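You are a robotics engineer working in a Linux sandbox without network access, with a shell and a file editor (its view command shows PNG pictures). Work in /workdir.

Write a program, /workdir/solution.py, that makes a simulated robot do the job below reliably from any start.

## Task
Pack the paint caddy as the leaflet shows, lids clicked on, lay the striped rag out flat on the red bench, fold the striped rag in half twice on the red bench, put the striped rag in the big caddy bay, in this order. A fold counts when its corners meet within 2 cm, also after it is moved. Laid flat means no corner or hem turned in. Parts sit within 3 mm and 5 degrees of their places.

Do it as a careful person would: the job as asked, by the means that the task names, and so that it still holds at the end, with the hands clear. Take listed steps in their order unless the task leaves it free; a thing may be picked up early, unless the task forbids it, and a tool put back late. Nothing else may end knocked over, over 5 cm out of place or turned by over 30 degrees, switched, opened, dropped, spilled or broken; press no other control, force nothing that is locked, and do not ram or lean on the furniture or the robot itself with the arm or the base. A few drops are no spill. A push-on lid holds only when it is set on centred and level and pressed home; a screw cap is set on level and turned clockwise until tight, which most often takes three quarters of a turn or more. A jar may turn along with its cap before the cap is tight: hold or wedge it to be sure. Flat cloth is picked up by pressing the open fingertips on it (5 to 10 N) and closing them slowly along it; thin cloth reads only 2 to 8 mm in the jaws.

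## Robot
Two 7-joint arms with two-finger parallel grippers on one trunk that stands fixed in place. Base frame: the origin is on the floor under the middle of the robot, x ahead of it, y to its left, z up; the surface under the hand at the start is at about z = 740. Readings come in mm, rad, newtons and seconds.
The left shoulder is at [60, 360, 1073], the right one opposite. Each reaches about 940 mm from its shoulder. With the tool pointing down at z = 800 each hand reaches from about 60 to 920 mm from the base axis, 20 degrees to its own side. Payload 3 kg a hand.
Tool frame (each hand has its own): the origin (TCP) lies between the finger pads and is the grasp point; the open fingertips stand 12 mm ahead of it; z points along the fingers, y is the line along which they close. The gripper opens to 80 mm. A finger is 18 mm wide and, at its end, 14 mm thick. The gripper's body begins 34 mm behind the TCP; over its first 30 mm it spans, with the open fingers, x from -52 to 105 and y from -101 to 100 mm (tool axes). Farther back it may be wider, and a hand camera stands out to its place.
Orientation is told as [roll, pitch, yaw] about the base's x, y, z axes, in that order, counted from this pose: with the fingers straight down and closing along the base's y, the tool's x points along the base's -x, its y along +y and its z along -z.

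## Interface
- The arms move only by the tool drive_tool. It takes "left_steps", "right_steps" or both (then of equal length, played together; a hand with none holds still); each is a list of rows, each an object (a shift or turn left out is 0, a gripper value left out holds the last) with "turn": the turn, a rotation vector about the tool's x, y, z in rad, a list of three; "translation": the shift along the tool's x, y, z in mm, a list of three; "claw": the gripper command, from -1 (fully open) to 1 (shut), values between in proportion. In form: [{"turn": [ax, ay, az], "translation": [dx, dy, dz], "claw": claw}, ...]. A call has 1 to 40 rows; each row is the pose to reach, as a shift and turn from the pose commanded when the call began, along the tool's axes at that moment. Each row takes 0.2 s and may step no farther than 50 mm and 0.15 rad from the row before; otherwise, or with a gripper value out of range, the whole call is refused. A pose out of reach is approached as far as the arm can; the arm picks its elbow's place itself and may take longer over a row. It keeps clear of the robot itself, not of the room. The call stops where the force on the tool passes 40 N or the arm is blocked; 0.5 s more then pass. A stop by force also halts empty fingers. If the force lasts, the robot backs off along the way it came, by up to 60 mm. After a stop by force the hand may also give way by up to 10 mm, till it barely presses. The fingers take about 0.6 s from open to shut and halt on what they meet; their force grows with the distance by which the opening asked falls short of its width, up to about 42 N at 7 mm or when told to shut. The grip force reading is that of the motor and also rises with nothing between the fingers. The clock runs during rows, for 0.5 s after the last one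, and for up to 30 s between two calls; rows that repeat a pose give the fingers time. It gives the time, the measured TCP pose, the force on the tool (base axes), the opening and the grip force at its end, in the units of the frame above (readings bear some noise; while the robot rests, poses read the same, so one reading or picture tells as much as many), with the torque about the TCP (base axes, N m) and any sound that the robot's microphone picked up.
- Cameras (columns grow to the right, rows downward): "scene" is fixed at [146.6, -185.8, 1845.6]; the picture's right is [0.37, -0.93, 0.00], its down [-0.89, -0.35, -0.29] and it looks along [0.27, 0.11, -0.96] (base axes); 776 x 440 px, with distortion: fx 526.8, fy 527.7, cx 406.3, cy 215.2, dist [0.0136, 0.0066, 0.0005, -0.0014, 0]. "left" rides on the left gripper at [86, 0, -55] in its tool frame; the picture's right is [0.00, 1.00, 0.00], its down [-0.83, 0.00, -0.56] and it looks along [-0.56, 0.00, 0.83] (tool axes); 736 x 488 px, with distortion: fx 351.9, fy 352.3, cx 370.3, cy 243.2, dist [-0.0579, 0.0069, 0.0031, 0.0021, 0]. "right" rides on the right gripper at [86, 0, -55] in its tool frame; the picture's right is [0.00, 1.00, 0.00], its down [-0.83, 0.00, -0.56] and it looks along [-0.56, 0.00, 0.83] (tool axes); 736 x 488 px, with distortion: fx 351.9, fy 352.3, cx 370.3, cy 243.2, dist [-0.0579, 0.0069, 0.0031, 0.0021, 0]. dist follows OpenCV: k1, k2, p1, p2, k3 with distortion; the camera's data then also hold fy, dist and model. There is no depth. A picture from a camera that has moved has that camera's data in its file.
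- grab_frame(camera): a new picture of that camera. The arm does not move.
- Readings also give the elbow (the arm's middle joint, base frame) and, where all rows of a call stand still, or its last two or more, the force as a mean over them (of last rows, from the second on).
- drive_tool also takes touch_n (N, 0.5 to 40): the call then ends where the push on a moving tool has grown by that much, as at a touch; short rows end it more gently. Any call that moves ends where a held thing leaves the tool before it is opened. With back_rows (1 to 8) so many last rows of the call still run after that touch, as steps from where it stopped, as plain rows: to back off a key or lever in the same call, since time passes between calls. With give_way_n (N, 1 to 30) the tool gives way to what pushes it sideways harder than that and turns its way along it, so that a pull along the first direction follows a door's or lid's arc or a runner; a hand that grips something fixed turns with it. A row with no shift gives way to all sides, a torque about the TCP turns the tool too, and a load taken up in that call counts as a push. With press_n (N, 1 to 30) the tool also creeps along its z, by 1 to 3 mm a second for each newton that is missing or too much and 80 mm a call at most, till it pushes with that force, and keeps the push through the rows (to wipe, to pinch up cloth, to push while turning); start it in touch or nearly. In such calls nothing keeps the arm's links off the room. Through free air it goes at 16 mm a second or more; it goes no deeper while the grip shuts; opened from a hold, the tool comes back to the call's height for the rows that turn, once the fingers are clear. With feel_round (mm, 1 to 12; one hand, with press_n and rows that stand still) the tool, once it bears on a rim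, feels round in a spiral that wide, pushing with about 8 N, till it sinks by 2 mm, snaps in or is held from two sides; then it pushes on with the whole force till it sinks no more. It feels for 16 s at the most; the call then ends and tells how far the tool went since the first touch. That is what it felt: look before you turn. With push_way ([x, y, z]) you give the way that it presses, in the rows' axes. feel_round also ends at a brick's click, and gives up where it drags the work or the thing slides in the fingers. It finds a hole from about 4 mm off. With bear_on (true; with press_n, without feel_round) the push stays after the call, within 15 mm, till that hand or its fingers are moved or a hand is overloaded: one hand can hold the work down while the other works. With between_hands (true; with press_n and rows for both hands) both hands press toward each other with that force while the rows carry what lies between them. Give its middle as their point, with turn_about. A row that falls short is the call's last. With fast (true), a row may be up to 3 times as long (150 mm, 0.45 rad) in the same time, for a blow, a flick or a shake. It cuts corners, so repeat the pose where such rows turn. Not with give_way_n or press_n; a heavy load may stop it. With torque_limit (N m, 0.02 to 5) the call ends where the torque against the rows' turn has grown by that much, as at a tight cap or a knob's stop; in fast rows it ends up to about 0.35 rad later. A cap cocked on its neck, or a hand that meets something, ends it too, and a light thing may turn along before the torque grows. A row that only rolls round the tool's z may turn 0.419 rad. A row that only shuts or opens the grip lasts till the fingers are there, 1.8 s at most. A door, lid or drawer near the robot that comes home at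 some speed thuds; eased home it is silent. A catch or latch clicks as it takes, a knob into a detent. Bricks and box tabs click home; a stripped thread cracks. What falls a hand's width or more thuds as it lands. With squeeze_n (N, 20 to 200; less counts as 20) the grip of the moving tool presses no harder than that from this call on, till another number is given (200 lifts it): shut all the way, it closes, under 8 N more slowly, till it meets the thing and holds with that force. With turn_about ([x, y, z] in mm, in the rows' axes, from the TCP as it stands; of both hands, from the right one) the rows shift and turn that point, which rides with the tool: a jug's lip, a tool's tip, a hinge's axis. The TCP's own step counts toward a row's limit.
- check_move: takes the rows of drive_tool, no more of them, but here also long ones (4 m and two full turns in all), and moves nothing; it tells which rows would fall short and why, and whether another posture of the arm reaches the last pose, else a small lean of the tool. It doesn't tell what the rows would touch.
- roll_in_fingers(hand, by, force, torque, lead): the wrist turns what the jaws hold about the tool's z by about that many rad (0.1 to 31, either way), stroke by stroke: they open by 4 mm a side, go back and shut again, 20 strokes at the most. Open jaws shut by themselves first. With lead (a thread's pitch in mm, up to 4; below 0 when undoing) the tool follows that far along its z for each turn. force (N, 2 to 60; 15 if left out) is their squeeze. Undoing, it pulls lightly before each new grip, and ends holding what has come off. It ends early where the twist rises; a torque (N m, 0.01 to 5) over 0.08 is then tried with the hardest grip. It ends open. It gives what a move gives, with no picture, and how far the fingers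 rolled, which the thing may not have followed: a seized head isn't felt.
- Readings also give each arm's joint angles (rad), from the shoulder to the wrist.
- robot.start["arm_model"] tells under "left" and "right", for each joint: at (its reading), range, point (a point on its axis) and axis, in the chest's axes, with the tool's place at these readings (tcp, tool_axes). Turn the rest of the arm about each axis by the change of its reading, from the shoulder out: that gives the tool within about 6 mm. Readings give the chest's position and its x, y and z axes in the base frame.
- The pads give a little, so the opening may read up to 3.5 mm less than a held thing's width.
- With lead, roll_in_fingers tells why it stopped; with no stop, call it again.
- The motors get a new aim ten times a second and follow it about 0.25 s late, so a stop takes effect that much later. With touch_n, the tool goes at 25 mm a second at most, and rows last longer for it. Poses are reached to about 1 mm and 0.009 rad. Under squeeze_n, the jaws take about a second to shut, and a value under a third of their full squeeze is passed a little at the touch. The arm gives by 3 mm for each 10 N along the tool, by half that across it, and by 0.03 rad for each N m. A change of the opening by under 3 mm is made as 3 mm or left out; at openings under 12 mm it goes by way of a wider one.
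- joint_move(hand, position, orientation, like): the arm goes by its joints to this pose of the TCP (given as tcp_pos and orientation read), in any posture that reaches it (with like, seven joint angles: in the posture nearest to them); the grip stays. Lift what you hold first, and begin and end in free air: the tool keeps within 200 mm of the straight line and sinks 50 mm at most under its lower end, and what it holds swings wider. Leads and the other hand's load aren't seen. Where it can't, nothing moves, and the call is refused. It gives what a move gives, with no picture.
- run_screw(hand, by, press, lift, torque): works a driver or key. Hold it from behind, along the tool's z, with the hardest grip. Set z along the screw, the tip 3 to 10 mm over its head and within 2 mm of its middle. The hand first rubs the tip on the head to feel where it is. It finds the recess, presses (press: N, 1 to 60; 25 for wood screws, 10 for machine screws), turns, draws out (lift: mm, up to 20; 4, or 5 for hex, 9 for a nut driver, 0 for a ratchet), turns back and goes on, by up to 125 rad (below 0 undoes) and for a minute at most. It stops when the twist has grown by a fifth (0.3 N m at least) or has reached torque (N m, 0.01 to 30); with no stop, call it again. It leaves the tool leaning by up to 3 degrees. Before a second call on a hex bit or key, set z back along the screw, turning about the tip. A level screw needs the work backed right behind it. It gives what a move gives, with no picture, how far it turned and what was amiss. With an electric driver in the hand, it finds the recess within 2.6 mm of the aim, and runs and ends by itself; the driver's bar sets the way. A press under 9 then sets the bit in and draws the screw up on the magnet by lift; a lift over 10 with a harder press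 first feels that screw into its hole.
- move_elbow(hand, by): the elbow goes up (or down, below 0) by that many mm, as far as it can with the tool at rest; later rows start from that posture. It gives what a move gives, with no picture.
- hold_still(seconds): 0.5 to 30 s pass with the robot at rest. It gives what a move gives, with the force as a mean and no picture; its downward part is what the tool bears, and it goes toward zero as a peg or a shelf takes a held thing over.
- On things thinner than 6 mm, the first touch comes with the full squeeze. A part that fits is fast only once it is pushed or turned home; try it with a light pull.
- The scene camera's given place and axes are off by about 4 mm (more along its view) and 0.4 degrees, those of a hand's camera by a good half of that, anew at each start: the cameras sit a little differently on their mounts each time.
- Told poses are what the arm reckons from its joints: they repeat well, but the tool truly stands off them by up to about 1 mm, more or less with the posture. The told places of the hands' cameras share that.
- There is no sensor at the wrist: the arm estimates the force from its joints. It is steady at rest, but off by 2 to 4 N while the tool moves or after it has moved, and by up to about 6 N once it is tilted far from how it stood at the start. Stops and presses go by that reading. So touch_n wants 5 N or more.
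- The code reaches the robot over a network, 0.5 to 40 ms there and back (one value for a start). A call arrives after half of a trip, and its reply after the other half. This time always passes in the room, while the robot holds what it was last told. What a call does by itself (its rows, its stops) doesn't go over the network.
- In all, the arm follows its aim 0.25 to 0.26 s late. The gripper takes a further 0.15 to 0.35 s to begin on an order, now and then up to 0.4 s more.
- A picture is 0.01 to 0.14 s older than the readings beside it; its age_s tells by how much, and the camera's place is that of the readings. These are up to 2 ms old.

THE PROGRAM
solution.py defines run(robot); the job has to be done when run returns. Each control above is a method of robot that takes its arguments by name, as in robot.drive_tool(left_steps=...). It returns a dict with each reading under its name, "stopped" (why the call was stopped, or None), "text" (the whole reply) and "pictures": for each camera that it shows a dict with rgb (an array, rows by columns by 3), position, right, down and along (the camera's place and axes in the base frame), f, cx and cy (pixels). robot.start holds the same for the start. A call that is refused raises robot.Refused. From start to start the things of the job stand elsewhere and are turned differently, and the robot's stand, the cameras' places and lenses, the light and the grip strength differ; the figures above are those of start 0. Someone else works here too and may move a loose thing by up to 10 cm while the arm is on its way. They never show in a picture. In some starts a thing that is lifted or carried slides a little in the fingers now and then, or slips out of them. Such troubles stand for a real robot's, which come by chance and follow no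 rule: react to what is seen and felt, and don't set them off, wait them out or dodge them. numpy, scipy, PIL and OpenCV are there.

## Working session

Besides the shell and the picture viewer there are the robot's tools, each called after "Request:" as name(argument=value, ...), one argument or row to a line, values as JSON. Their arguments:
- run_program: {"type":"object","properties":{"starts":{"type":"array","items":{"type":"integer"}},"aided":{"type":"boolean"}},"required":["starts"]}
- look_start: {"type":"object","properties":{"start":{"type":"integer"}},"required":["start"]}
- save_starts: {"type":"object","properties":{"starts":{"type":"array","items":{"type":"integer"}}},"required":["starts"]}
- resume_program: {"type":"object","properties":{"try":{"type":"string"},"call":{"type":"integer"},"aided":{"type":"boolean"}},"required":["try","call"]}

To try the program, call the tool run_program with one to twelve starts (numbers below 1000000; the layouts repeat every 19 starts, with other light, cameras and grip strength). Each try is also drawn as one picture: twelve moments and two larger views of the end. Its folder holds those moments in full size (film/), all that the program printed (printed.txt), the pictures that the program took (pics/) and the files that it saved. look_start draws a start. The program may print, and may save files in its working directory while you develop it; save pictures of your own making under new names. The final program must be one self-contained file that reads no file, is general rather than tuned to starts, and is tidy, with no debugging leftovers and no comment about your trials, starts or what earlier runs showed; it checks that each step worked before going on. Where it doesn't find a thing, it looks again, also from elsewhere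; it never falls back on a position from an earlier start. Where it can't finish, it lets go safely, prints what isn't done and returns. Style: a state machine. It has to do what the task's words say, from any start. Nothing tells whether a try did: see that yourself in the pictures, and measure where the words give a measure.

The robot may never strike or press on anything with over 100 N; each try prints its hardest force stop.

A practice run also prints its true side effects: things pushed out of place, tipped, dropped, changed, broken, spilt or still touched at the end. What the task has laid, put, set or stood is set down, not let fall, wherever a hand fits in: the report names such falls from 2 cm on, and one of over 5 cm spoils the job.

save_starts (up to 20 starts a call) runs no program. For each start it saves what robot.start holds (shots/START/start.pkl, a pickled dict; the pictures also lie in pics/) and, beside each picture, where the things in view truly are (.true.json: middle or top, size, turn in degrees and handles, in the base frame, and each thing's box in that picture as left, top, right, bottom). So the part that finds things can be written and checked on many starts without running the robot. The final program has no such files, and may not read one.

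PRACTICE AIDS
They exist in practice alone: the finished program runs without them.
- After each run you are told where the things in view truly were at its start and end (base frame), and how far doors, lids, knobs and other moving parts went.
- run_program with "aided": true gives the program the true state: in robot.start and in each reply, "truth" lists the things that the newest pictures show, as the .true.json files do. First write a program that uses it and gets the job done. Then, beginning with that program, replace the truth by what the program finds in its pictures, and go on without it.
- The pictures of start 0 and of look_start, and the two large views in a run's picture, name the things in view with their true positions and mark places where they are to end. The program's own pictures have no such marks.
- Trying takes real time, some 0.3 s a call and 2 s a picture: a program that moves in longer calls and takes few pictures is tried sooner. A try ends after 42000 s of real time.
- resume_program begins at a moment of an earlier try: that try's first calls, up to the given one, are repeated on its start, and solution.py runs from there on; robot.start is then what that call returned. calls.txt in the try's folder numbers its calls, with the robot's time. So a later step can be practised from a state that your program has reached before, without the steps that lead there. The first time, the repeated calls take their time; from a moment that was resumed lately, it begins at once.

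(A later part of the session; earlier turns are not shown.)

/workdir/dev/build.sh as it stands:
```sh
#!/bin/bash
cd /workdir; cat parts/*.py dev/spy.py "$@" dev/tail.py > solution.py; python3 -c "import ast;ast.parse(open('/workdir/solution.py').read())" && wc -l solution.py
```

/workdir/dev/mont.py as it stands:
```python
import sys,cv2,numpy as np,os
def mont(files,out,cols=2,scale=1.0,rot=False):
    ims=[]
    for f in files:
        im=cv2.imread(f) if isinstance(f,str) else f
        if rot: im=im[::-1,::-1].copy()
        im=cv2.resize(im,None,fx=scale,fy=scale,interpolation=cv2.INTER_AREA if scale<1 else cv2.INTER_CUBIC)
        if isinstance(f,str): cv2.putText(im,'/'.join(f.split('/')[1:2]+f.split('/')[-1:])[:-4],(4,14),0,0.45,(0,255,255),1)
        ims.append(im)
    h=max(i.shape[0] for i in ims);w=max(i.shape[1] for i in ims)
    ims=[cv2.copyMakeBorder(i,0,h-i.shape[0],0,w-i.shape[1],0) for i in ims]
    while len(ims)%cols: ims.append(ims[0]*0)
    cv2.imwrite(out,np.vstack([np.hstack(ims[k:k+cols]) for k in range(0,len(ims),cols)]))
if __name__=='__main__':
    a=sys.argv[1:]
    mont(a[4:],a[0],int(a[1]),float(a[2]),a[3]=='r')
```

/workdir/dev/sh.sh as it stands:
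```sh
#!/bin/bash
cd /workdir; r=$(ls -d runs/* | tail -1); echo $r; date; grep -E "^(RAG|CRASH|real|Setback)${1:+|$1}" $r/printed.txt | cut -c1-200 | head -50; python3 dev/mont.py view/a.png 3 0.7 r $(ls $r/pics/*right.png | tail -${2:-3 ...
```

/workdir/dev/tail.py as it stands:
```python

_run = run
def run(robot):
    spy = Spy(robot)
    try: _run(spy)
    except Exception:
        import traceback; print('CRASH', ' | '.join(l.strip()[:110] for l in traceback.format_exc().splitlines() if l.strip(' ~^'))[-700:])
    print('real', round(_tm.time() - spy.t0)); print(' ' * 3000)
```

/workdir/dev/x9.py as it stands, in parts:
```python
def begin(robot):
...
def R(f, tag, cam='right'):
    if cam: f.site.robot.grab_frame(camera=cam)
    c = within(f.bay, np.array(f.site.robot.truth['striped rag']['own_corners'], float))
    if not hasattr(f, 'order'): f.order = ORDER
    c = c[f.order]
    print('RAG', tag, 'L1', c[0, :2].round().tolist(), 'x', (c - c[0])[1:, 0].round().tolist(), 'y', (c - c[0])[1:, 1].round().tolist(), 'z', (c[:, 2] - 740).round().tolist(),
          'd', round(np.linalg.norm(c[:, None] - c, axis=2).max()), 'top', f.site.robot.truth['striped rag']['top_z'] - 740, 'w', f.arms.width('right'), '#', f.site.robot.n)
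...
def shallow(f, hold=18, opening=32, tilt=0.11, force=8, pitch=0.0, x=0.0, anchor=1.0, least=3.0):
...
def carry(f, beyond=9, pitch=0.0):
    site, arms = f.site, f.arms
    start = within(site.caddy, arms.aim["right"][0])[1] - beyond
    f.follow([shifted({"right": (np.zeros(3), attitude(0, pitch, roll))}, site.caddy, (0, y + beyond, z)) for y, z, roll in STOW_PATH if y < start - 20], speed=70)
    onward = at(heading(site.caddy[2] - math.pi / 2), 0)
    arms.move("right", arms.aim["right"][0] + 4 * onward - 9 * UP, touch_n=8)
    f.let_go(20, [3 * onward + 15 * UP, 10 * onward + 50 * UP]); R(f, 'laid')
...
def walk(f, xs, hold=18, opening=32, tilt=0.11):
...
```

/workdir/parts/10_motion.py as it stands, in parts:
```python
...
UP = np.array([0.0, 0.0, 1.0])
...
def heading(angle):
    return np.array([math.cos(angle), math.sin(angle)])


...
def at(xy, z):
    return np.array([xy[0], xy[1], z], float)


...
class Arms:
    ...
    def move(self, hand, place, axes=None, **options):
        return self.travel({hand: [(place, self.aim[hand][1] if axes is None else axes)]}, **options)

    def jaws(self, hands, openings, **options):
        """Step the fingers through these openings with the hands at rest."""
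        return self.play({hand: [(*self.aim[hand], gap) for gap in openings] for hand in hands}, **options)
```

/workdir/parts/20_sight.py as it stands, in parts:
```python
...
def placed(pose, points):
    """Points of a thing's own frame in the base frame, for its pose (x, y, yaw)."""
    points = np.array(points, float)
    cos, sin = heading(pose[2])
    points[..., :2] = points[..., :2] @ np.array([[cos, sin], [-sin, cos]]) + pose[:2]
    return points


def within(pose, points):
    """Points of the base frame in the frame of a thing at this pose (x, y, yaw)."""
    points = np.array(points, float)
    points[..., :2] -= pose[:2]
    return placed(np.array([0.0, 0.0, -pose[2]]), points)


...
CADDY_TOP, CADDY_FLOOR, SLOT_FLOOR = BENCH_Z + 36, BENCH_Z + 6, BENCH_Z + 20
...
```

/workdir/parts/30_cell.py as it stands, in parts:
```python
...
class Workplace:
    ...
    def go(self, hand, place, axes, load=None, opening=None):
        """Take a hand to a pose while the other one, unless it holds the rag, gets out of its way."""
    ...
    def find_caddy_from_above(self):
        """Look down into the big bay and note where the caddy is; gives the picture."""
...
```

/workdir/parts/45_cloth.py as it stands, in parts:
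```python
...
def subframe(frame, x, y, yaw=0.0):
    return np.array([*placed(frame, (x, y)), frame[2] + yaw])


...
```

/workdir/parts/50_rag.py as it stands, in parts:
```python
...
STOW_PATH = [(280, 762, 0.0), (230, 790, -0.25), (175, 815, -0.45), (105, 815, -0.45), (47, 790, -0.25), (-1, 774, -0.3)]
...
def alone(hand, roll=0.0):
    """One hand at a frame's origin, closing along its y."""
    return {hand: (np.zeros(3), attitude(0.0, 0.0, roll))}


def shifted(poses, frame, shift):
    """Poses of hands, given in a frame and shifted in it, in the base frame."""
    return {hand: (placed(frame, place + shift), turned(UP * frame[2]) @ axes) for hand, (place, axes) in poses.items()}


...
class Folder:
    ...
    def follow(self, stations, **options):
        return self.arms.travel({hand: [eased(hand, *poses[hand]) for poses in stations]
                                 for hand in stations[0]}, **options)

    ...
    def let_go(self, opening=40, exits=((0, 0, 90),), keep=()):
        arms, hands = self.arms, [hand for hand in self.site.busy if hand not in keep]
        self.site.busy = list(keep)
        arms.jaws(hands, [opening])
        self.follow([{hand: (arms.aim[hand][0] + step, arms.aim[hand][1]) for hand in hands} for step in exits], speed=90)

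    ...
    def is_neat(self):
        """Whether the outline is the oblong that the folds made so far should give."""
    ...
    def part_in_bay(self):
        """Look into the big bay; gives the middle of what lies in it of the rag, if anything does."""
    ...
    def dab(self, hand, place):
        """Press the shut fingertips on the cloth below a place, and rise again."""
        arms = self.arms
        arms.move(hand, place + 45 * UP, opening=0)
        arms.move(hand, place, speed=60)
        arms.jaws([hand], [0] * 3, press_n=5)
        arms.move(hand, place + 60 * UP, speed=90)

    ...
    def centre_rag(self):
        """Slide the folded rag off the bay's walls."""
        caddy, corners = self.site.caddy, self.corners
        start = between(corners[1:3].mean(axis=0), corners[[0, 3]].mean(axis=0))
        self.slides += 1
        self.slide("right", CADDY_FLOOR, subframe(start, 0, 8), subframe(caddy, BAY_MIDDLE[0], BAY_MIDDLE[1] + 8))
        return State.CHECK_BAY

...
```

View /workdir/view/a.png

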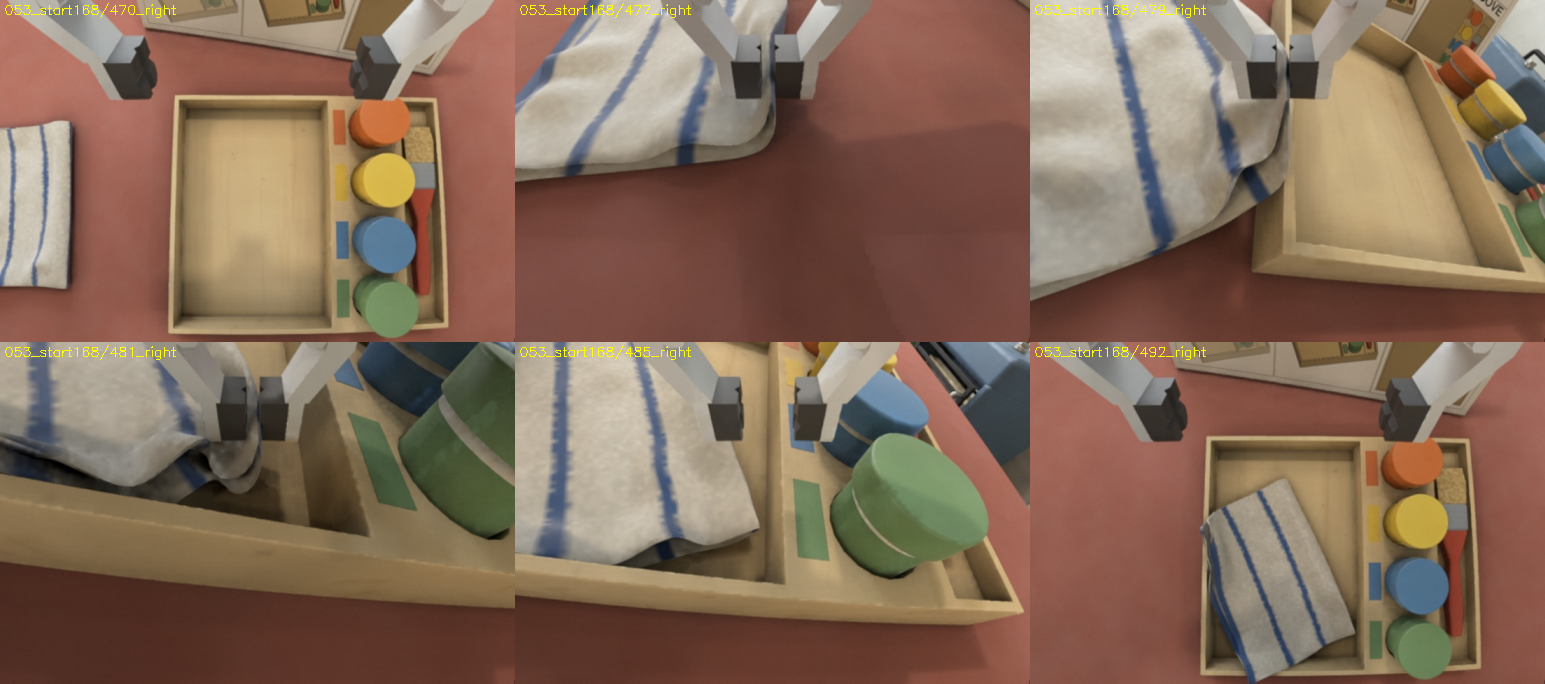

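```bash
cd /workdir; cat >> dev/x9.py <<'EOF'
def carry4(f, yaws, xs, beyond=9):
    site, arms = f.site, f.arms
    start = within(site.caddy, arms.aim["right"][0])[1] - beyond
    x = within(f.crease, arms.aim["right"][0])[0]
    path = [shifted(alone("right", roll), subframe(site.caddy, x + dx, y + beyond, yaw), (0, 0, z)) for (y, z, roll), yaw, dx in zip(STOW_PATH, yaws, xs) if y < start - 20]
    f.follow(path[:-3], speed=70); R(f, 'half')
    f.follow(path[-3:], speed=70); R(f, 'in')
    onward = at(heading(site.caddy[2] - math.pi / 2), 0)
    arms.move("right", arms.aim["right"][0] + 4 * onward - 9 * UP, touch_n=8)
    f.let_go(20, [3 * onward + 15 * UP, 10 * onward + 50 * UP]); R(f, 'laid')
    site.find_caddy_from_above(); R(f, 'bay', None)
def centre(f):
    f.part_in_bay(); f.yaw = f.site.caddy[2] - math.pi / 2; f.is_neat()
    print('RAG quad', within(f.site.caddy, f.corners).round().tolist())
    f.centre_rag(); f.part_in_bay(); f.is_neat(); R(f, 'centred', None)
    print('RAG quad', within(f.site.caddy, f.corners).round().tolist())
EOF
cat > dev/e12.py <<'EOF'
def run(robot):
    site, f, arms = begin(robot)
    if not walk(f, (-85,)): return
    carry4(f, (0, -0.4, -0.6, -0.6, -0.6, -0.6), (0, 0, 5, 10, 15, 10))
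    centre(f)
EOF
dev/build.sh dev/site.py.txt dev/x9.py dev/e12.py
```

```text
2695 solution.py
```

Request:
resume_program(
  try="042_start168",
  call=418,
  aided=true,
)

```text
start 168: the program ran to its end; ended at 641 s after 31 calls; force stops 0; side effects: none; picture: runs/054_start168/film.png
truly, at the start (base frame, mm): green sample pot middle [728.0, 128.0, 771.0], turned 36.0 degrees; blue sample pot middle [487.0, 106.0, 771.0], turned -89.0 degrees; yellow sample pot middle [514.0, 263.0, 771.0], turned -94.0 degrees; orange sample pot middle [611.0, 190.0, 771.0], turned 124.0 degrees; sash brush middle [615.0, -186.0, 748.0], turned -84.0 degrees; green pot lid middle [428.0, 211.0, 747.0], turned -63.0 degrees; blue pot lid middle [530.0, -100.0, 747.0], turned 18.0 degrees; yellow pot lid middle [624.0, 292.0, 747.0], turned 100.0 degrees; orange pot lid middle [432.0, -90.0, 747.0], turned 167.0 degrees; striped rag middle [699.0, 21.0, 758.0], its own corners [[577.0, 34.0, 741.0], [664.0, 85.0, 741.0], [828.0, 89.0, 741.0], [697.0, 5.0, 786.0]], 22% lying open; red bench top [720.0, -125.0, 740.0], turned -90.0 degrees; big caddy bay top [565.0, -331.0, 746.0], turned -90.0 degrees; paint caddy middle [565.0, -400.0, 758.0], turned -90.0 degrees
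truly, at the end (base frame, mm): green sample pot middle [465.0, -474.0, 777.0], turned 34.0 degrees; blue sample pot middle [531.0, -472.0, 777.0], turned -89.0 degrees; yellow sample pot middle [600.0, -475.0, 777.0], turned -98.0 degrees; orange sample pot middle [668.0, -474.0, 777.0], turned 124.0 degrees; sash brush middle [565.0, -537.0, 768.0], turned -90.0 degrees; green pot lid middle [465.0, -474.0, 806.0], turned -63.0 degrees; blue pot lid middle [531.0, -472.0, 806.0], turned 18.0 degrees; yellow pot lid middle [600.0, -475.0, 806.0], turned 100.0 degrees; orange pot lid middle [668.0, -474.0, 806.0], turned 167.0 degrees; striped rag middle [559.0, -329.0, 750.0], its own corners [[655.0, -247.0, 755.0], [654.0, -247.0, 749.0], [655.0, -247.0, 747.0], [654.0, -262.0, 760.0]], 26% lying open; red bench top [720.0, -125.0, 740.0], turned -90.0 degrees; big caddy bay top [565.0, -329.0, 746.0], turned -90.0 degrees; paint caddy middle [565.0, -398.0, 758.0], turned -90.0 degrees; leaflet middle [885.0, -395.0, 873.0], turned -99.0 degrees
```

```bash
cd /workdir; dev/sh.sh "" 6
```

```text
runs/054_start168
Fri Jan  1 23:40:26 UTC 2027
RAG before L1 [-457.0, 111.0] x [-3.0, -9.0, 2.0] y [-4.0, -7.0, -13.0] z [1.0, 1.0, 7.0, 13.0] d 18 top 21.0 w 0.0 # 3
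RAG walk -85 L1 [-454.0, 109.0] x [-3.0, -9.0, 2.0] y [-3.0, -7.0, -13.0] z [1.0, 1.0, 7.0, 13.0] d 18 top 21.0 w 4.0 # 12
RAG half L1 [-336.0, 33.0] x [-1.0, -6.0, 7.0] y [-4.0, -10.0, -12.0] z [1.0, 1.0, 7.0, 13.0] d 18 top 70.0 w 3.7 # 14
RAG in L1 [-160.0, 20.0] x [1.0, 5.0, 7.0] y [-3.0, -2.0, 4.0] z [50.0, 53.0, 58.0, 50.0] d 10 top 58.0 w 3.7 # 16
RAG laid L1 [-160.0, 21.0] x [2.0, 3.0, 6.0] y [-3.0, -2.0, 4.0] z [47.0, 50.0, 55.0, 48.0] d 10 top 55.0 w 19.8 # 20
RAG bay L1 [-160.0, 21.0] x [2.0, 3.0, 6.0] y [-3.0, -2.0, 4.0] z [47.0, 50.0, 55.0, 48.0] d 10 top 55.0 w 80.0 # 22
RAG quad [[-142.0, 110.0], [-90.0, -32.0], [101.0, 58.0], [24.0, 184.0]]
RAG centred L1 [-151.0, 90.0] x [0.0, 0.0, 15.0] y [-1.0, 0.0, -1.0] z [7.0, 9.0, 15.0, 20.0] d 20 top 25.0 w 80.0 # 31
RAG quad [[-124.0, 133.0], [-107.0, -16.0], [106.0, 3.0], [91.0, 156.0]]
real 187
```

View /workdir/view/a.png

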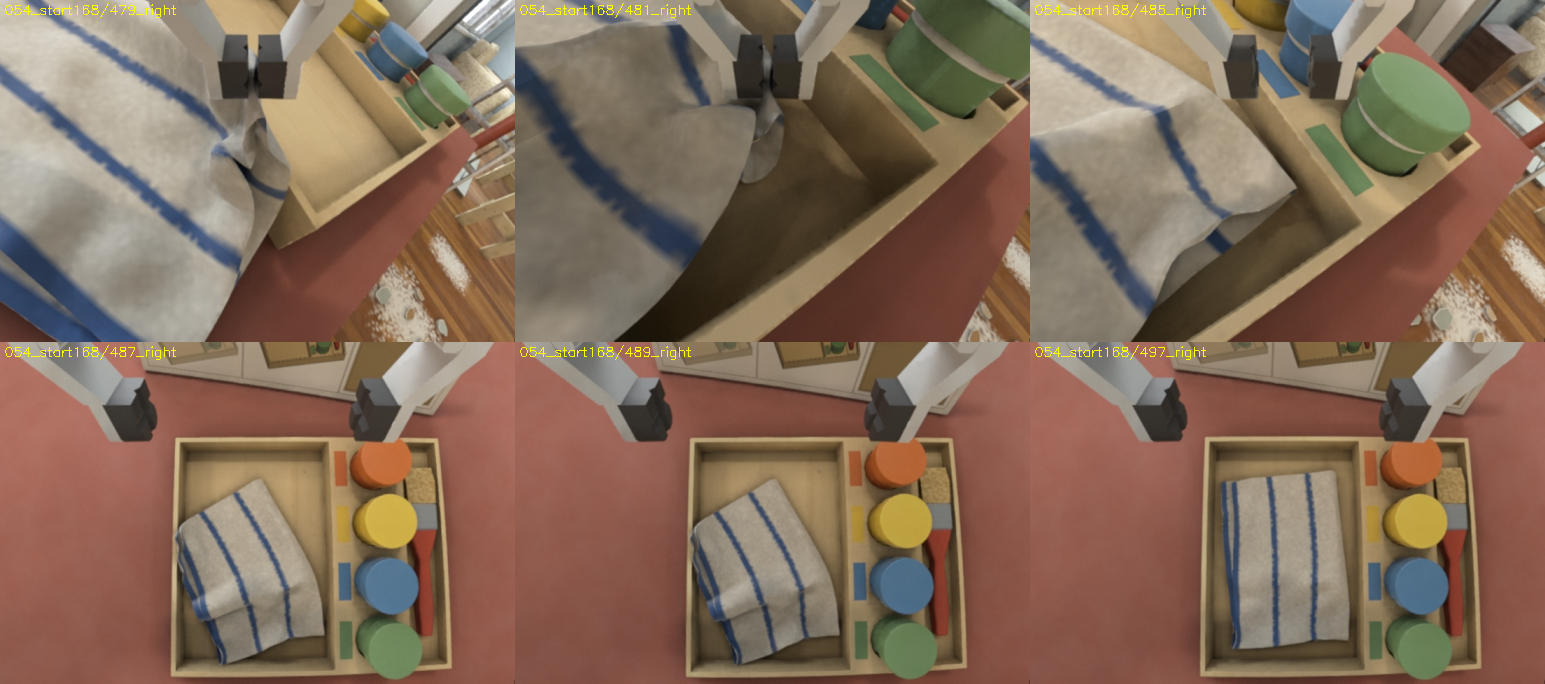

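```bash
cd /workdir; cat >> dev/x9.py <<'EOF'
def stroke(f, x0, y0, x1, y1, force=3):
    site, arms = f.site, f.arms
    place, axes = shifted(alone('right'), site.caddy, (x0, y0, CADDY_FLOOR + 25))['right']
    site.go('right', place + 40 * UP, axes, opening=0)
    arms.move('right', place, speed=60)
    arms.jaws(['right'], [0] * 3, press_n=force)
    low = arms.aim['right'][0][2]
    f.follow([shifted(alone('right'), site.caddy, (x1, y1, low))], speed=50, press_n=force)
    arms.move('right', arms.aim['right'][0] + 50 * UP, speed=90); R(f, f'stroked {x0} {y0} {x1} {y1} {force} {low}')
EOF
cat > dev/e12.py <<'EOF'
def run(robot):
    site, f, arms = begin(robot)
    if not shallow(f, 40, 50, 0.06, least=0.7): return
    carry(f, 20)
    f.dab("right", at(placed(site.caddy, (0, 39)), CADDY_FLOOR + 21)); site.find_caddy_from_above(); R(f, 'bay', None)
    stroke(f, 40, 20, 40, 50)
    stroke(f, 70, 20, 70, 50)
    site.find_caddy_from_above()
EOF
dev/build.sh dev/site.py.txt dev/x9.py dev/e12.py
```

```text
2707 solution.py
```

Request:
resume_program(
  try="042_start168",
  call=418,
  aided=true,
)

```text
start 168: the program ran to its end; ended at 652 s after 37 calls; force stops 0; side effects: none; picture: runs/055_start168/film.png
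truly, at the start (base frame, mm): green sample pot middle [728.0, 128.0, 771.0], turned 36.0 degrees; blue sample pot middle [487.0, 106.0, 771.0], turned -89.0 degrees; yellow sample pot middle [514.0, 263.0, 771.0], turned -94.0 degrees; orange sample pot middle [611.0, 190.0, 771.0], turned 124.0 degrees; sash brush middle [615.0, -186.0, 748.0], turned -84.0 degrees; green pot lid middle [428.0, 211.0, 747.0], turned -63.0 degrees; blue pot lid middle [530.0, -100.0, 747.0], turned 18.0 degrees; yellow pot lid middle [624.0, 292.0, 747.0], turned 100.0 degrees; orange pot lid middle [432.0, -90.0, 747.0], turned 167.0 degrees; striped rag middle [699.0, 21.0, 758.0], its own corners [[577.0, 34.0, 741.0], [664.0, 85.0, 741.0], [828.0, 89.0, 741.0], [697.0, 5.0, 786.0]], 22% lying open; red bench top [720.0, -125.0, 740.0], turned -90.0 degrees; big caddy bay top [565.0, -331.0, 746.0], turned -90.0 degrees; paint caddy middle [565.0, -400.0, 758.0], turned -90.0 degrees
truly, at the end (base frame, mm): green sample pot middle [465.0, -473.0, 777.0], turned 34.0 degrees; blue sample pot middle [531.0, -472.0, 777.0], turned -89.0 degrees; yellow sample pot middle [600.0, -472.0, 777.0], turned -94.0 degrees; orange sample pot middle [666.0, -472.0, 777.0], turned 117.0 degrees; sash brush middle [565.0, -536.0, 768.0], turned -90.0 degrees; green pot lid middle [465.0, -473.0, 806.0], turned -63.0 degrees; blue pot lid middle [531.0, -472.0, 806.0], turned 18.0 degrees; yellow pot lid middle [600.0, -472.0, 806.0], turned 105.0 degrees; orange pot lid middle [666.0, -472.0, 806.0], turned 160.0 degrees; striped rag middle [565.0, -332.0, 751.0], its own corners [[670.0, -264.0, 755.0], [671.0, -264.0, 749.0], [674.0, -264.0, 747.0], [667.0, -278.0, 759.0]], 26%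 lying open; red bench top [720.0, -125.0, 740.0], turned -90.0 degrees; big caddy bay top [566.0, -329.0, 746.0], turned -90.0 degrees; paint caddy middle [565.0, -398.0, 758.0], turned -90.0 degrees; leaflet middle [885.0, -395.0, 873.0], turned -99.0 degrees
```

```bash
cd /workdir; dev/sh.sh "" 6
```

```text
runs/055_start168
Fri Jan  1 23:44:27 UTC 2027
RAG before L1 [-457.0, 111.0] x [-3.0, -9.0, 2.0] y [-4.0, -7.0, -13.0] z [1.0, 1.0, 7.0, 13.0] d 18 top 21.0 w 0.0 # 3
RAG pinch 40 50 0.06 8 0.0 0.0 1.0 L1 [-461.0, 112.0] x [-3.0, -9.0, 3.0] y [-4.0, -7.0, -14.0] z [1.0, 1.0, 7.0, 13.0] d 19 top 45.0 w 6.2 # 12
RAG laid L1 [-134.0, 109.0] x [0.0, 0.0, 14.0] y [-3.0, -4.0, -7.0] z [7.0, 9.0, 15.0, 19.0] d 20 top 30.0 w 20.5 # 17
RAG bay L1 [-134.0, 109.0] x [0.0, 0.0, 14.0] y [-3.0, -4.0, -7.0] z [7.0, 9.0, 15.0, 19.0] d 20 top 29.0 w 80.0 # 23
RAG stroked 40 20 40 50 3 777.9 L1 [-134.0, 109.0] x [0.0, 0.0, 14.0] y [-3.0, -4.0, -7.0] z [7.0, 9.0, 15.0, 19.0] d 20 top 29.0 w 0.0 # 29
RAG stroked 70 20 70 50 3 778.4 L1 [-134.0, 109.0] x [0.0, 0.0, 14.0] y [-3.0, -4.0, -7.0] z [7.0, 9.0, 15.0, 19.0] d 20 top 29.0 w 0.0 # 35
real 182
```

View /workdir/view/a.png

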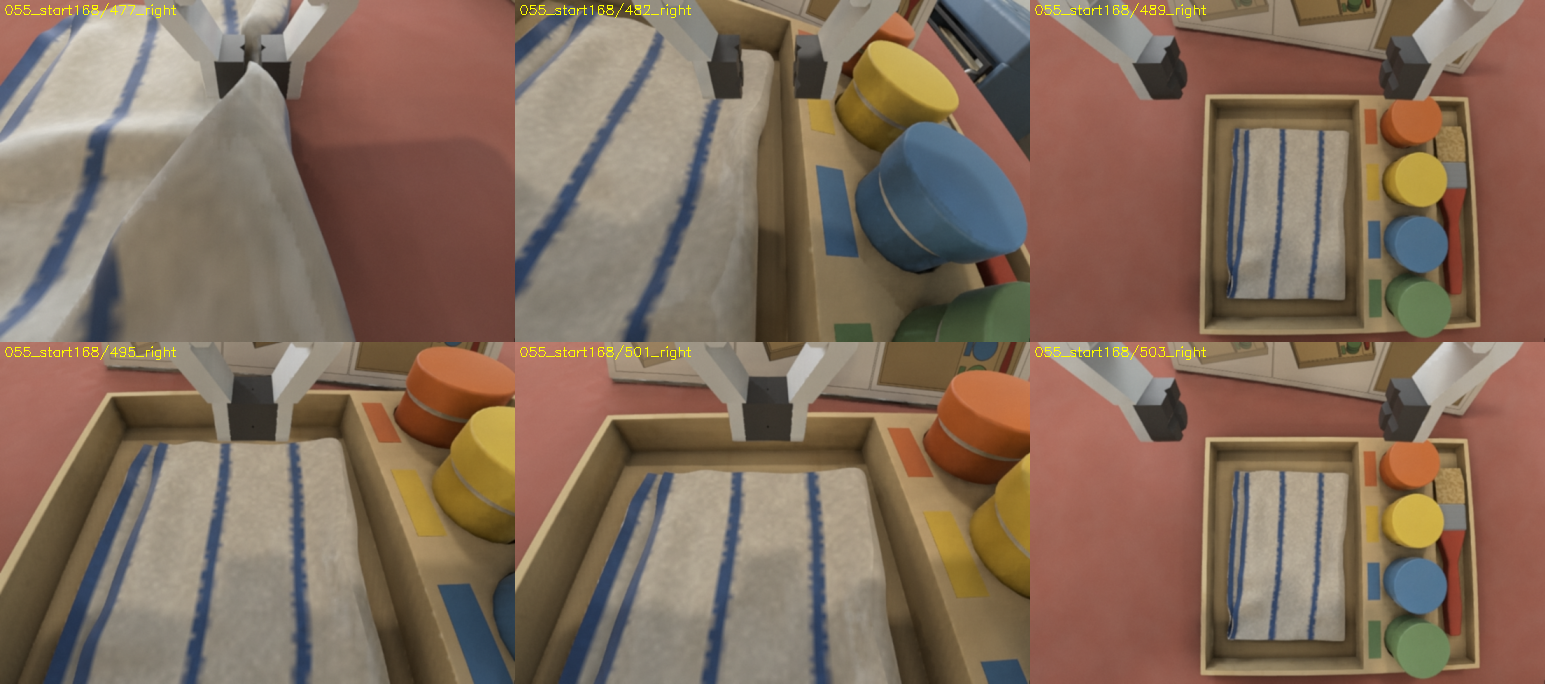

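```bash
cd /workdir; grep -A22 "^RAG laid" runs/055*/printed.txt | cut -c1-170; grep -n "HAND_HULL\|def lowest_of_hand" -A3 parts/10_motion.py parts/30_cell.py | head -50
```

```text
RAG laid L1 [-134.0, 109.0] x [0.0, 0.0, 14.0] y [-3.0, -4.0, -7.0] z [7.0, 9.0, 15.0, 19.0] d 20 top 30.0 w 20.5 # 17
  #18 t=629.8 r=1.1 R2 [564.9, -357.9, 810.3] o[-0.298, 0.0, 0.0] F[-1.3, 0.5, 0.4] w0.0  
  #19 t=631.5 r=4.1 R6 [565.4, -357.9, 765.5] o[-0.298, 0.0, -0.002] F[-0.7, 1.5, 1.4] w0.0  
  #20 t=632.6 r=7.7 R3 [565.5, -358.2, 764.9] o[-0.297, 0.0, 0.0] F[-1.0, 1.0, 2.8] w0.0 {'press_n': 5} 
  #21 t=634.3 r=6.1 R6 [565.3, -358.8, 825.6] o[-0.299, 0.0, 0.0] F[-1.2, 0.2, 1.1] w0.0  
  #22 t=636.1 r=1.4 R6 [631.7, -327.4, 983.5] o[-0.009, 0.497, -0.009] F[-1.3, 0.3, 1.3] w80.0  
  #23 pic right
RAG bay L1 [-134.0, 109.0] x [0.0, 0.0, 14.0] y [-3.0, -4.0, -7.0] z [7.0, 9.0, 15.0, 19.0] d 20 top 29.0 w 80.0 # 23
  #24 t=638.1 r=1.7 R6 [604.7, -378.0, 809.3] o[-0.007, 0.003, -0.005] F[0.2, -0.1, 1.4] w0.0  
  #25 t=639.6 r=3.3 R5 [606.4, -378.0, 776.4] o[-0.035, -0.002, -0.012] F[-3.5, 0.1, 15.7] w0.0  
  #26 t=640.7 r=1.9 R3 [605.5, -378.0, 777.9] o[-0.016, 0.002, -0.005] F[0.1, 0.1, 5.0] w0.0 {'press_n': 3} 
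  #27 t=642.2 r=3.9 R5 [604.6, -347.4, 777.1] o[0.005, 0.0, -0.005] F[-0.5, 0.8, 1.1] w0.0 {'press_n': 3} 
  #28 t=643.7 r=1.1 R5 [604.6, -348.0, 827.4] o[0.007, 0.0, -0.005] F[0.9, -0.1, 0.9] w0.0  
  #29 pic right
RAG stroked 40 20 40 50 3 777.9 L1 [-134.0, 109.0] x [0.0, 0.0, 14.0] y [-3.0, -4.0, -7.0] z [7.0, 9.0, 15.0, 19.0] d 20 top 29.0 w 0.0 # 29
  #30 t=645.0 r=1.1 R4 [634.9, -378.5, 811.5] o[0.007, 0.002, -0.005] F[0.6, 1.0, 0.9] w0.0  
  #31 t=646.6 r=1.8 R5 [636.4, -379.1, 777.6] o[-0.016, -0.009, -0.009] F[-1.3, -1.5, 12.4] w0.0  
  #32 t=647.7 r=2.0 R3 [636.1, -378.5, 778.4] o[-0.003, -0.004, -0.005] F[-0.2, -1.3, 4.6] w0.0 {'press_n': 3} 
  #33 t=649.2 r=2.3 R5 [634.3, -348.0, 777.3] o[0.007, 0.0, -0.005] F[0.7, -0.3, 1.4] w0.0 {'press_n': 3} 
  #34 t=650.7 r=1.1 R5 [634.4, -348.2, 827.4] o[0.007, 0.0, -0.005] F[0.6, 0.2, -0.3] w0.0  
  #35 pic right
RAG stroked 70 20 70 50 3 778.4 L1 [-134.0, 109.0] x [0.0, 0.0, 14.0] y [-3.0, -4.0, -7.0] z [7.0, 9.0, 15.0, 19.0] d 20 top 29.0 w 0.0 # 35
  #36 t=652.4 r=1.3 R6 [632.5, -328.8, 985.3] o[-0.004, 0.501, -0.007] F[-1.7, 0.2, 1.5] w79.7  
parts/10_motion.py:21:HAND_HULL = np.array([(x, side * y, z) for x, y, z in (
parts/10_motion.py-22-    (0, 36, TIP), (0, 56, -15), (-52, 101, -34), (0, 101, -34), (40, 101, -34), (108, 30, -34), (-85, 30, -100),
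parts/10_motion.py-23-    (85, 30, -100), (-85, 85, -100), (0, 85, -100), (85, 85, -100), (-85, 85, -150), (85, 85, -150), (-85, 85, -200),
parts/10_motion.py-24-    (85, 85, -200), (-85, 85, -250), (85, 85, -250)) for side in (-1, 1)])
--
parts/10_motion.py:110:def lowest_of_hand(place, axes, opening):
parts/10_motion.py-111-    corners = [(x, y * side, z) for side in (-1, 1) for x, y, z in (
parts/10_motion.py-112-        (-9, opening / 2 + 14, TIP), (9, opening / 2 + 14, TIP), (-52, 101, -34), (40, 101, -34), (105, 30, -34))]
parts/10_motion.py-113-    return float((place + np.array(corners) @ axes.T)[:, 2].min())
```

```bash
cd /workdir; sed -i "s/place, axes = shifted(alone('right'), site.caddy, (x0, y0, CADDY_FLOOR + 25))/place, axes = shifted(alone('right', -0.3), site.caddy, (x0, y0, CADDY_FLOOR + 20))/; s/f.follow(\[shifted(alone('right'), site.caddy, (x1, y1, low))\]/f.follow([shifted(alone('right', -0.3), site.caddy, (x1, y1, low))]/" dev/x9.py
cat > dev/e12.py <<'EOF'
def run(robot):
    site, f, arms = begin(robot)
    if not shallow(f, 40, 50, 0.06, least=0.7): return
    carry(f, 20)
    stroke(f, 0, 20, 0, 45)
    stroke(f, 60, 40, 60, 55)
    stroke(f, 85, 90, 85, 125)
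    site.find_caddy_from_above()
EOF
dev/build.sh dev/site.py.txt dev/x9.py dev/e12.py
```

```text
2707 solution.py
```

Request:
resume_program(
  try="042_start168",
  call=418,
  aided=true,
)

```text
start 168: the program ran to its end; ended at 650 s after 37 calls; force stops 0; side effects: none; picture: runs/056_start168/film.png
truly, at the start (base frame, mm): green sample pot middle [728.0, 128.0, 771.0], turned 36.0 degrees; blue sample pot middle [487.0, 106.0, 771.0], turned -89.0 degrees; yellow sample pot middle [514.0, 263.0, 771.0], turned -94.0 degrees; orange sample pot middle [611.0, 190.0, 771.0], turned 124.0 degrees; sash brush middle [615.0, -186.0, 748.0], turned -84.0 degrees; green pot lid middle [428.0, 211.0, 747.0], turned -63.0 degrees; blue pot lid middle [530.0, -100.0, 747.0], turned 18.0 degrees; yellow pot lid middle [624.0, 292.0, 747.0], turned 100.0 degrees; orange pot lid middle [432.0, -90.0, 747.0], turned 167.0 degrees; striped rag middle [699.0, 21.0, 758.0], its own corners [[577.0, 34.0, 741.0], [664.0, 85.0, 741.0], [828.0, 89.0, 741.0], [697.0, 5.0, 786.0]], 22% lying open; red bench top [720.0, -125.0, 740.0], turned -90.0 degrees; big caddy bay top [565.0, -331.0, 746.0], turned -90.0 degrees; paint caddy middle [565.0, -400.0, 758.0], turned -90.0 degrees
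truly, at the end (base frame, mm): green sample pot middle [465.0, -473.0, 777.0], turned 34.0 degrees; blue sample pot middle [531.0, -472.0, 777.0], turned -89.0 degrees; yellow sample pot middle [600.0, -474.0, 777.0], turned -98.0 degrees; orange sample pot middle [668.0, -474.0, 777.0], turned 124.0 degrees; sash brush middle [565.0, -536.0, 768.0], turned -90.0 degrees; green pot lid middle [465.0, -473.0, 806.0], turned -63.0 degrees; blue pot lid middle [531.0, -472.0, 806.0], turned 18.0 degrees; yellow pot lid middle [600.0, -474.0, 806.0], turned 100.0 degrees; orange pot lid middle [668.0, -474.0, 806.0], turned 167.0 degrees; striped rag middle [577.0, -303.0, 752.0], its own corners [[666.0, -239.0, 789.0], [673.0, -238.0, 752.0], [671.0, -239.0, 749.0], [658.0, -241.0, 783.0]], 24% lying open; big caddy bay top [566.0, -329.0, 746.0], turned -90.0 degrees; paint caddy middle [565.0, -398.0, 758.0], turned -90.0 degrees; leaflet middle [885.0, -395.0, 873.0], turned -99.0 degrees
```

```bash
cd /workdir; dev/sh.sh "" 6
```

```text
runs/056_start168
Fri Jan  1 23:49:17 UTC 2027
RAG before L1 [-457.0, 111.0] x [-3.0, -9.0, 2.0] y [-4.0, -7.0, -13.0] z [1.0, 1.0, 7.0, 13.0] d 18 top 21.0 w 0.0 # 3
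RAG pinch 40 50 0.06 8 0.0 0.0 1.0 L1 [-460.0, 113.0] x [-3.0, -9.0, 4.0] y [-3.0, -6.0, -17.0] z [1.0, 1.0, 7.0, 14.0] d 22 top 44.0 w 6.2 # 12
RAG laid L1 [-142.0, 110.0] x [-1.0, -2.0, 12.0] y [-2.0, -4.0, -16.0] z [7.0, 8.0, 15.0, 19.0] d 23 top 31.0 w 20.5 # 17
RAG stroked 0 20 0 45 3 765.4 L1 [-159.0, 112.0] x [-1.0, -1.0, 12.0] y [-2.0, -4.0, -14.0] z [7.0, 8.0, 17.0, 19.0] d 22 top 28.0 w 0.0 # 23
RAG stroked 60 40 60 55 3 764.7 L1 [-160.0, 112.0] x [0.0, 0.0, 9.0] y [-2.0, -5.0, -14.0] z [7.0, 9.0, 20.0, 19.0] d 21 top 28.0 w 0.0 # 29
RAG stroked 85 90 85 125 3 766.1 L1 [-159.0, 106.0] x [-1.0, 0.0, 2.0] y [2.0, -5.0, -13.0] z [9.0, 12.0, 49.0, 43.0] d 40 top 49.0 w 0.0 # 35
real 227
```

```bash
cd /workdir; cat dev/s_stow.py; cd dev; python3 s_stow.py 041 2>&1 | cut -c1-210 | head -40; python3 s_stow.py 042 2>&1 | cut -c1-210 | head -50; grep -n "def fold_path" -A8 50_rag_041.py.txt; grep -n "FOLD_OFFSETS\|FOLD_LIFTS" 50_rag_041.py.txt
```

```text
import sys,glob,re,ast,numpy as np
I=lambda a:' '.join('%3d'%v for v in np.ravel(a))
for run in sys.argv[1:]:
    for d in sorted(glob.glob(f'/workdir/runs/{run}_start*/'),key=lambda d:int(d.split('start')[1][:-1])):
        s=d.split('start')[1][:-1]; st=''; k=0; order=None; S={}
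        for line in open(d+'printed.txt'):
            if line.startswith('=='): st=line.split()[1]
            if line.startswith('== FOLD_ONCE'): k+=1
            m=re.match(r'RAG (mid|staged|taken \S+|laid|bay|final|curled|uncurled) (\[\[.*?\]\]).* w (\[.*?\])',line)
            if not m: continue
            c=np.array(ast.literal_eval(m.group(2)),float); key=m.group(1)
            if key=='mid':
                if st=='FOLD_ONCE': order=np.array([(0 if z<50 else 1) if y<0 else (3 if z<50 else 2) for _,y,z in c]).argsort()
                continue
            c=c[order]; rel=(c-c[0])[1:]
            f=lambda c:f"x {I((c-c[0])[1:,0])} y {I((c-c[0])[1:,1])} z {I(c[:,2])} d{np.linalg.norm(c[:,None]-c,axis=2).max():3.0f}"
            if key=='staged': S={'staged':f(c)}
            elif key.startswith('taken'): S['taken']=f"{key[6:]:>4} w{ast.literal_eval(m.group(3))[1]:.1f}"
            elif key=='bay': print(f'{s}.{k}',S['staged'],'|',S.get('taken'),'|',f(c))
133.1 x   0   5  20 y  -7  -1  14 z   1   2  17   2 d 29 | 20.0 w12.0 | x   4  14  31 y  -7  -1  13 z   7   9  22   7 d 34
135.1 x  -2 -15  -2 y   6  -5   1 z   2   5  10   6 d 18 |  9.0 w3.9 | x  -2 -12  -6 y   5  -5   2 z  10  13  18  16 d 15
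135.2 x  -2  -6   3 y   2  12   6 z   1   3   1   8 d 13 | 20.0 w7.3 | x   1   6  23 y   1  11  13 z  10  12   8  17 d 27
137.1 x  -1  -2   8 y  -3   2   5 z   1   2   3   6 d 13 | 20.0 w3.0 | x  -2  -2  18 y  -3  -1  -6 z   9  10  11  15 d 21
139.1 x  -3 -12   2 y   4   7  12 z   1   2   3   5 d 15 |  9.0 w5.0 | x  -2  -7   0 y   3   6   8 z   7  11  12  17 d 13
139.3 x  12   9  13 y   6 -11  15 z   5   4   5   8 d 26 | 20.0 w11.6 | x  14  10  22 y   4 -10  16 z  14   9  11  13 d 29
140.1 x   0  -2  15 y -14   5   9 z   1   3   5   4 d 27 | 20.0 w8.4 | x   1   3  20 y -12   6   9 z   7   9  13  10 d 28
140.3 x   2 -15   4 y  -2 -26   6 z   4   5   6   2 d 37 | 20.0 w2.3 | x   3 -13   8 y  -1 -25   6 z  10  11  11  13 d 37
141.1 x  -3  -1  11 y  -4   4   7 z   2   7   5   5 d 18 | 20.0 w11.1 | x   0   2  18 y  -2   5   9 z  10  13  12  11 d 21
143.1 x  -1  -4   5 y   3  14  13 z   5   7  12  13 d 16 |  9.0 w4.2 | x   0  -1   2 y   4  14  13 z  12  14  16  22 d 17
145.1 x  -2  -2   7 y  -2   3   8 z   1   2  14  12 d 17 |  9.0 w4.2 | x  -1  -2  -2 y  -3   4   7 z   8   9  19  21 d 16
146.1 x   2 -24  -2 y   3  -4  -3 z   1   3  11  19 d 28 | 20.0 w3.4 | x   6 -21   0 y   5   1   4 z   7   9  16  24 d 28
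146.2 x   5   0  26 y   3   1  11 z   4   4  16  11 d 29 |  9.0 w3.4 | x   5   5  24 y   5   3  12 z  13  12  24  16 d 27
148.1 x   1  -5   2 y   0   7   6 z   1   5   8  12 d 13 |  9.0 w3.9 | x  -1  -4  -3 y  -1   5   3 z   7  13  15  18 d 12
148.2 x  -3   1  11 y -12   6   8 z   1  10   9  15 d 25 | 20.0 w10.1 | x   3   7  24 y -11   6   4 z   7  19  16  26 d 31
148.3 x  -4  -1  17 y  -5   7   0 z   3   6   3  18 d 25 |  9.0 w3.5 | x  -5  -6   8 y  -3  10   0 z   9  10   7  26 d 26
150.2 x  -3 -10  -4 y  -4  -4  -3 z   1   3   6   8 d 12 |  9.0 w4.2 | x  -1  -7  -5 y  -4  -2  -3 z   7   9  12  14 d  9
151.1 x  -4  -7   5 y -10   6  10 z   3   7   5   4 d 22 |  9.0 w4.2 | x  -2   0  34 y  -6   9  32 z  12  15  11   7 d 53
151.2 x   7  21   8 y   9   6  16 z  10   6   6   5 d 22 |  9.0 w3.4 | x   7  27  16 y  11   8  25 z  24  14  12  11 d 32
153.1 x  -2 -25 -26 y   1 -29 -21 z   6   8  14   5 d 39 | 20.0 w2.9 | x  -3 -20 -15 y   0 -33 -22 z  14  16  19  20 d 39
155.2 x   5  -7   9 y  18  21  15 z   4   1   6  23 d 26 | 20.0 w8.0 | x   2  -6  17 y  13  16   9 z  10   9  14  32 d 30
155.3 x   6  -8  16 y  21  14  20 z   6   1  10   8 d 26 |  9.0 w3.8 | x   5  -2  20 y  21  15  21 z  17  11  23  21 d 29
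156.2 x  -3 -13  -4 y  -3  -7 -11 z   1   2   1  12 d 16 |  9.0 w3.9 | x  -2  -8  -6 y  -2  -6  -9 z   7   8   8  18 d 15
157.1 x  -7  -3   5 y  -9  -6  -8 z   1   2   5   7 d 13 | 20.0 w3.8 | x  -1  11  20 y  -8 -10 -24 z   7  11  13  13 d 32
157.3 x  -4  -7   8 y   1   0   0 z   1   2   7  14 d 17 | 20.0 w4.0 | x   0  -1  17 y  -1  -3  -9 z   7   9  15  20 d 23
158.2 x  11 -12   5 y   2  -1  -1 z   1   2   6   6 d 24 | 20.0 w3.2 | x   8 -13   4 y   3   0 -22 z   7   8  14  13 d 28
162.3 x  -2 -14  -1 y  -1  -3  -7 z   1   1   6  16 d 17 |  9.0 w4.4 | x  -1 -10   1 y  -1  -5  -7 z   7   8  16  24 d 18
165.1 x  -7  -9  -5 y -10 -10 -13 z   3   4   7  16 d 19 | 20.0 w10.6 | x  -1   2  19 y  -7  -6 -10 z  14  14  19  23 d 23
168.1 x  -3  -9   2 y  -4  -7 -13 z   1   1   7  13 d 18 | 20.0 w4.3 | x   1   1  17 y  -1  -3  -5 z   7   9  14  20 d 22
168.2 x   0  -9   3 y  -3  -9 -16 z   2   4   5  18 d 23 | 20.0 w9.9 | x  -1 -10   8 y  -2 -10 -13 z   7   9  16  26 d 24
168.4 x   0 -14  -3 y  -2 -10  -6 z   1   3   9   9 d 19 |  9.0 w3.7 | x  -1 -15  -9 y  -1  -7  -6 z   7  10  15  18 d 18
169.1 x  -7 -18 -12 y  -2  -8 -11 z   1   2   1  13 d 20 |  9.0 w3.7 | x  -5 -12  -9 y   0  -7  -8 z   7   8   9  20 d 18
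169.6 x  14 -11  -6 y -11   4  -3 z   1   3   7  15 d 29 | 20.0 w3.7 | x  15 -12  -2 y -11   5   3 z   7   8  16  23 d 32
76:def fold_path(half, roll):
77-    """Over a crease and down at a slant, so that the flap hangs straight; only the last bit draws it taut."""
78-    slant = [(togo, BENCH_Z + togo - 10, share * roll) for togo, share in ((half, 0), (0.62 * half, 0), (56, 0.6))]
79-    return [(1.5 * half, BENCH_Z + 0.8 * half, 0), *slant, (21, BENCH_Z + 38, roll)]
80-
81-
82-def last_roll(grips, lane):
83-    """How far the wrists can roll as the hands end a fold on this lane."""
84-    for roll in (0.5, 0.4, 0.3, 0.2):
22:FOLD_INSETS, FOLD_TILTS, FOLD_OFFSETS = (32.0, 25.0), ((0.02, 0.04), (0.045, 0.06, 0.08)), ((6.0, -3.0), (9.0, 4.0))
508:        goal = subframe(lane, FOLD_OFFSETS[folds][0], FOLD_OFFSETS[folds][1] + aside)
```

```bash
cd /workdir; ls -t dev/*.py | head -30 | tr '\n' ' '; grep -n "fold_path\|variant" -A3 dev/v041.py 2>/dev/null | head -40; grep -h "variant" runs/041_start*/printed.txt | sort | uniq -c; diff dev/50_rag_041.py.txt parts/50_rag.py | cut -c1-170 | head -150
```

```text
dev/e12.py dev/x9.py dev/e11.py dev/v_bay.py dev/v_c2.py dev/s_unc.py dev/e6.py dev/v042.py dev/s_corner2.py dev/s_corner.py dev/v_gs.py dev/s_f1b.py dev/s_stow2.py dev/s_stow.py dev/v_hem.py dev/s_pre.py dev/s_flip.py dev/v_flat.py dev/s_face.py dev/v_f1.py dev/s_2.py dev/s_o.py dev/v_cu.py dev/s_fold.py dev/v041.py dev/t_leaf.py dev/t_feas.py dev/t_dry.py dev/e10.py dev/e9.py 19:_fp = fold_path
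20-HIGH = [0]
21:def fold_path(half, roll):
22-    p = _fp(half, roll)
23-    if half < 180: p[1] = (p[1][0], p[1][1] + HIGH[0], p[1][2])
24-    return p
--
29:        HIGH[0] = 16 * (self.cycle % 2); print('RAG variant high', HIGH[0])
30-    return _fo(self)
31-Folder.fold_over = _fold
32-_un = Folder.uncurl_rag
     10 RAG variant high 0
     14 RAG variant high 16
13c13
< HEM_EXIT = (-26, HEM_Z + 60, HEM_ROLL)
---
> HEM_EXIT = (-20, HEM_Z + 8, HEM_ROLL)
19,22c19,24
< NEAT_SIZES = np.array([[(420, 283), (446, 306)], [(283, 206), (309, 228)], [(138, 205), (166, 232)]])
< NEAT_GAPS = (12.0, 17.0, 17.0)
< # For either fold: the fingers' distance from the sides, the hands' tilts to try, and the aim's offset.
< FOLD_INSETS, FOLD_TILTS, FOLD_OFFSETS = (32.0, 25.0), ((0.02, 0.04), (0.045, 0.06, 0.08)), ((6.0, -3.0), (9.0, 4.0))
---
> NEAT_SIZES = np.array([[(420, 283), (446, 306)], [(288, 210), (306, 221.5)], [(138, 205), (166, 232)]])
> NEAT_GAPS = (11.0, 9.0, 17.0)
> # For either fold: the fingers' distance from the sides, the hands' tilts to try, the aim's offset,
> # and by how much the crease is lifted on the way, which leaves it round.
> FOLD_INSETS, FOLD_TILTS = (32.0, 25.0), ((0.02, 0.04), (0.045, 0.06, 0.08))
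> FOLD_OFFSETS, FOLD_LIFTS = ((6.0, -5.0), (5.0, -2.0)), ((5.0, 5.0), (20.0, 0.0))
76c78
< def fold_path(half, roll):
---
> def fold_path(half, lifts, roll=0.0):
78c80,81
<     slant = [(togo, BENCH_Z + togo - 10, share * roll) for togo, share in ((half, 0), (0.62 * half, 0), (56, 0.6))]
---
>     slant = [(togo, BENCH_Z + togo - 10 + lift, share * roll)
>              for togo, lift, share in zip((half, 0.62 * half, 56), (*lifts, 0), (0, 0, 0.6))]
98c101
<         self.held_at, self.smoothed = np.zeros(2), 0
---
>         self.held_at, self.smoothed, self.facing = np.zeros(2), 0, -1
319a323
>                 and (self.folds or self.outline.bluntness(self.corners).max() < 24)
345c349
<                 self.spreads, inward = self.spreads + 1, -way * heading(yaw)
---
>                 self.spreads, self.facing, inward = self.spreads + 1, way, -way * heading(yaw)
419c423,426
<         """Held by the two corners of a long edge, the rag hangs open and can be laid out."""
---
>         """Held by the two corners of a long edge, the rag hangs open and can be laid out.
> 
>         Laid out anew, it is turned over, so that a corner that has curled under comes to lie on top.
>         """
426c433,434
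<         lane = self.drape(frame, [1, -1], SPREAD_PATH, (RAG_SHORT + 10, RAG_LONG + 90),
---
>         way = -self.facing if self.spreads > 1 else 1
>         lane = self.drape(frame, [way, -way], SPREAD_PATH, (RAG_SHORT + 10, RAG_LONG + 90),
427a436
>         self.smoothed = 0
430d438
<         self.smoothed = 0
438c446,447
<         self.follow([shifted(poses, np.zeros(3), at(onward * way, rise)) for onward, rise in ((30, 8), (36, 60))], speed=70)
---
>         self.follow([shifted(tilted(poses, -way, roll), np.zeros(3), at(onward * way, rise))
>                      for onward, rise, roll in ((30, 8, 0.0), (36, 60, -0.3))], speed=70)
502c511
<         grips, path = self.take_layers(poses, source), fold_path(half, 0.0)
---
>         grips, path = self.take_layers(poses, source), fold_path(half, FOLD_LIFTS[folds])
509c518
<         self.follow(along(grips, goal, -1, fold_path(half, last_roll(grips, goal))[3:]), speed=90)
---
>         self.follow(along(grips, goal, -1, fold_path(half, FOLD_LIFTS[folds], last_roll(grips, goal))[3:]), speed=90)
522c531
<         """Stroke outward over both corners of a hem that has just been laid down, press them, and draw them on."""
---
>         """Stroke twice outward over both corners of a hem that has just been laid down, press them, and draw them on."""
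524,525c533,536
<         self.follow(along(widened(outer, -30), lane, -1, [(70, height + 55, 0), (70, height, 0)])
<                     + along(outer, lane, -1, [(12, height, 0), (12, height - 3 * self.folds, 0)]), speed=70, opening=0)
---
>         first = [(70, height + 55, 0), (70, height, 0), (4, height, 0), (4, height + 35, 0)]
>         self.follow(along(widened(outer, (-60, -40)[self.folds - 1]), lane, -1, first)
>                     + along(widened(outer, -30), lane, -1, [(70, height + 40, 0), (70, height, 0)])
>                     + along(outer, lane, -1, [(12, height, 0), (12, height - 3 * self.folds, 0)]), speed=80, opening=0)
```

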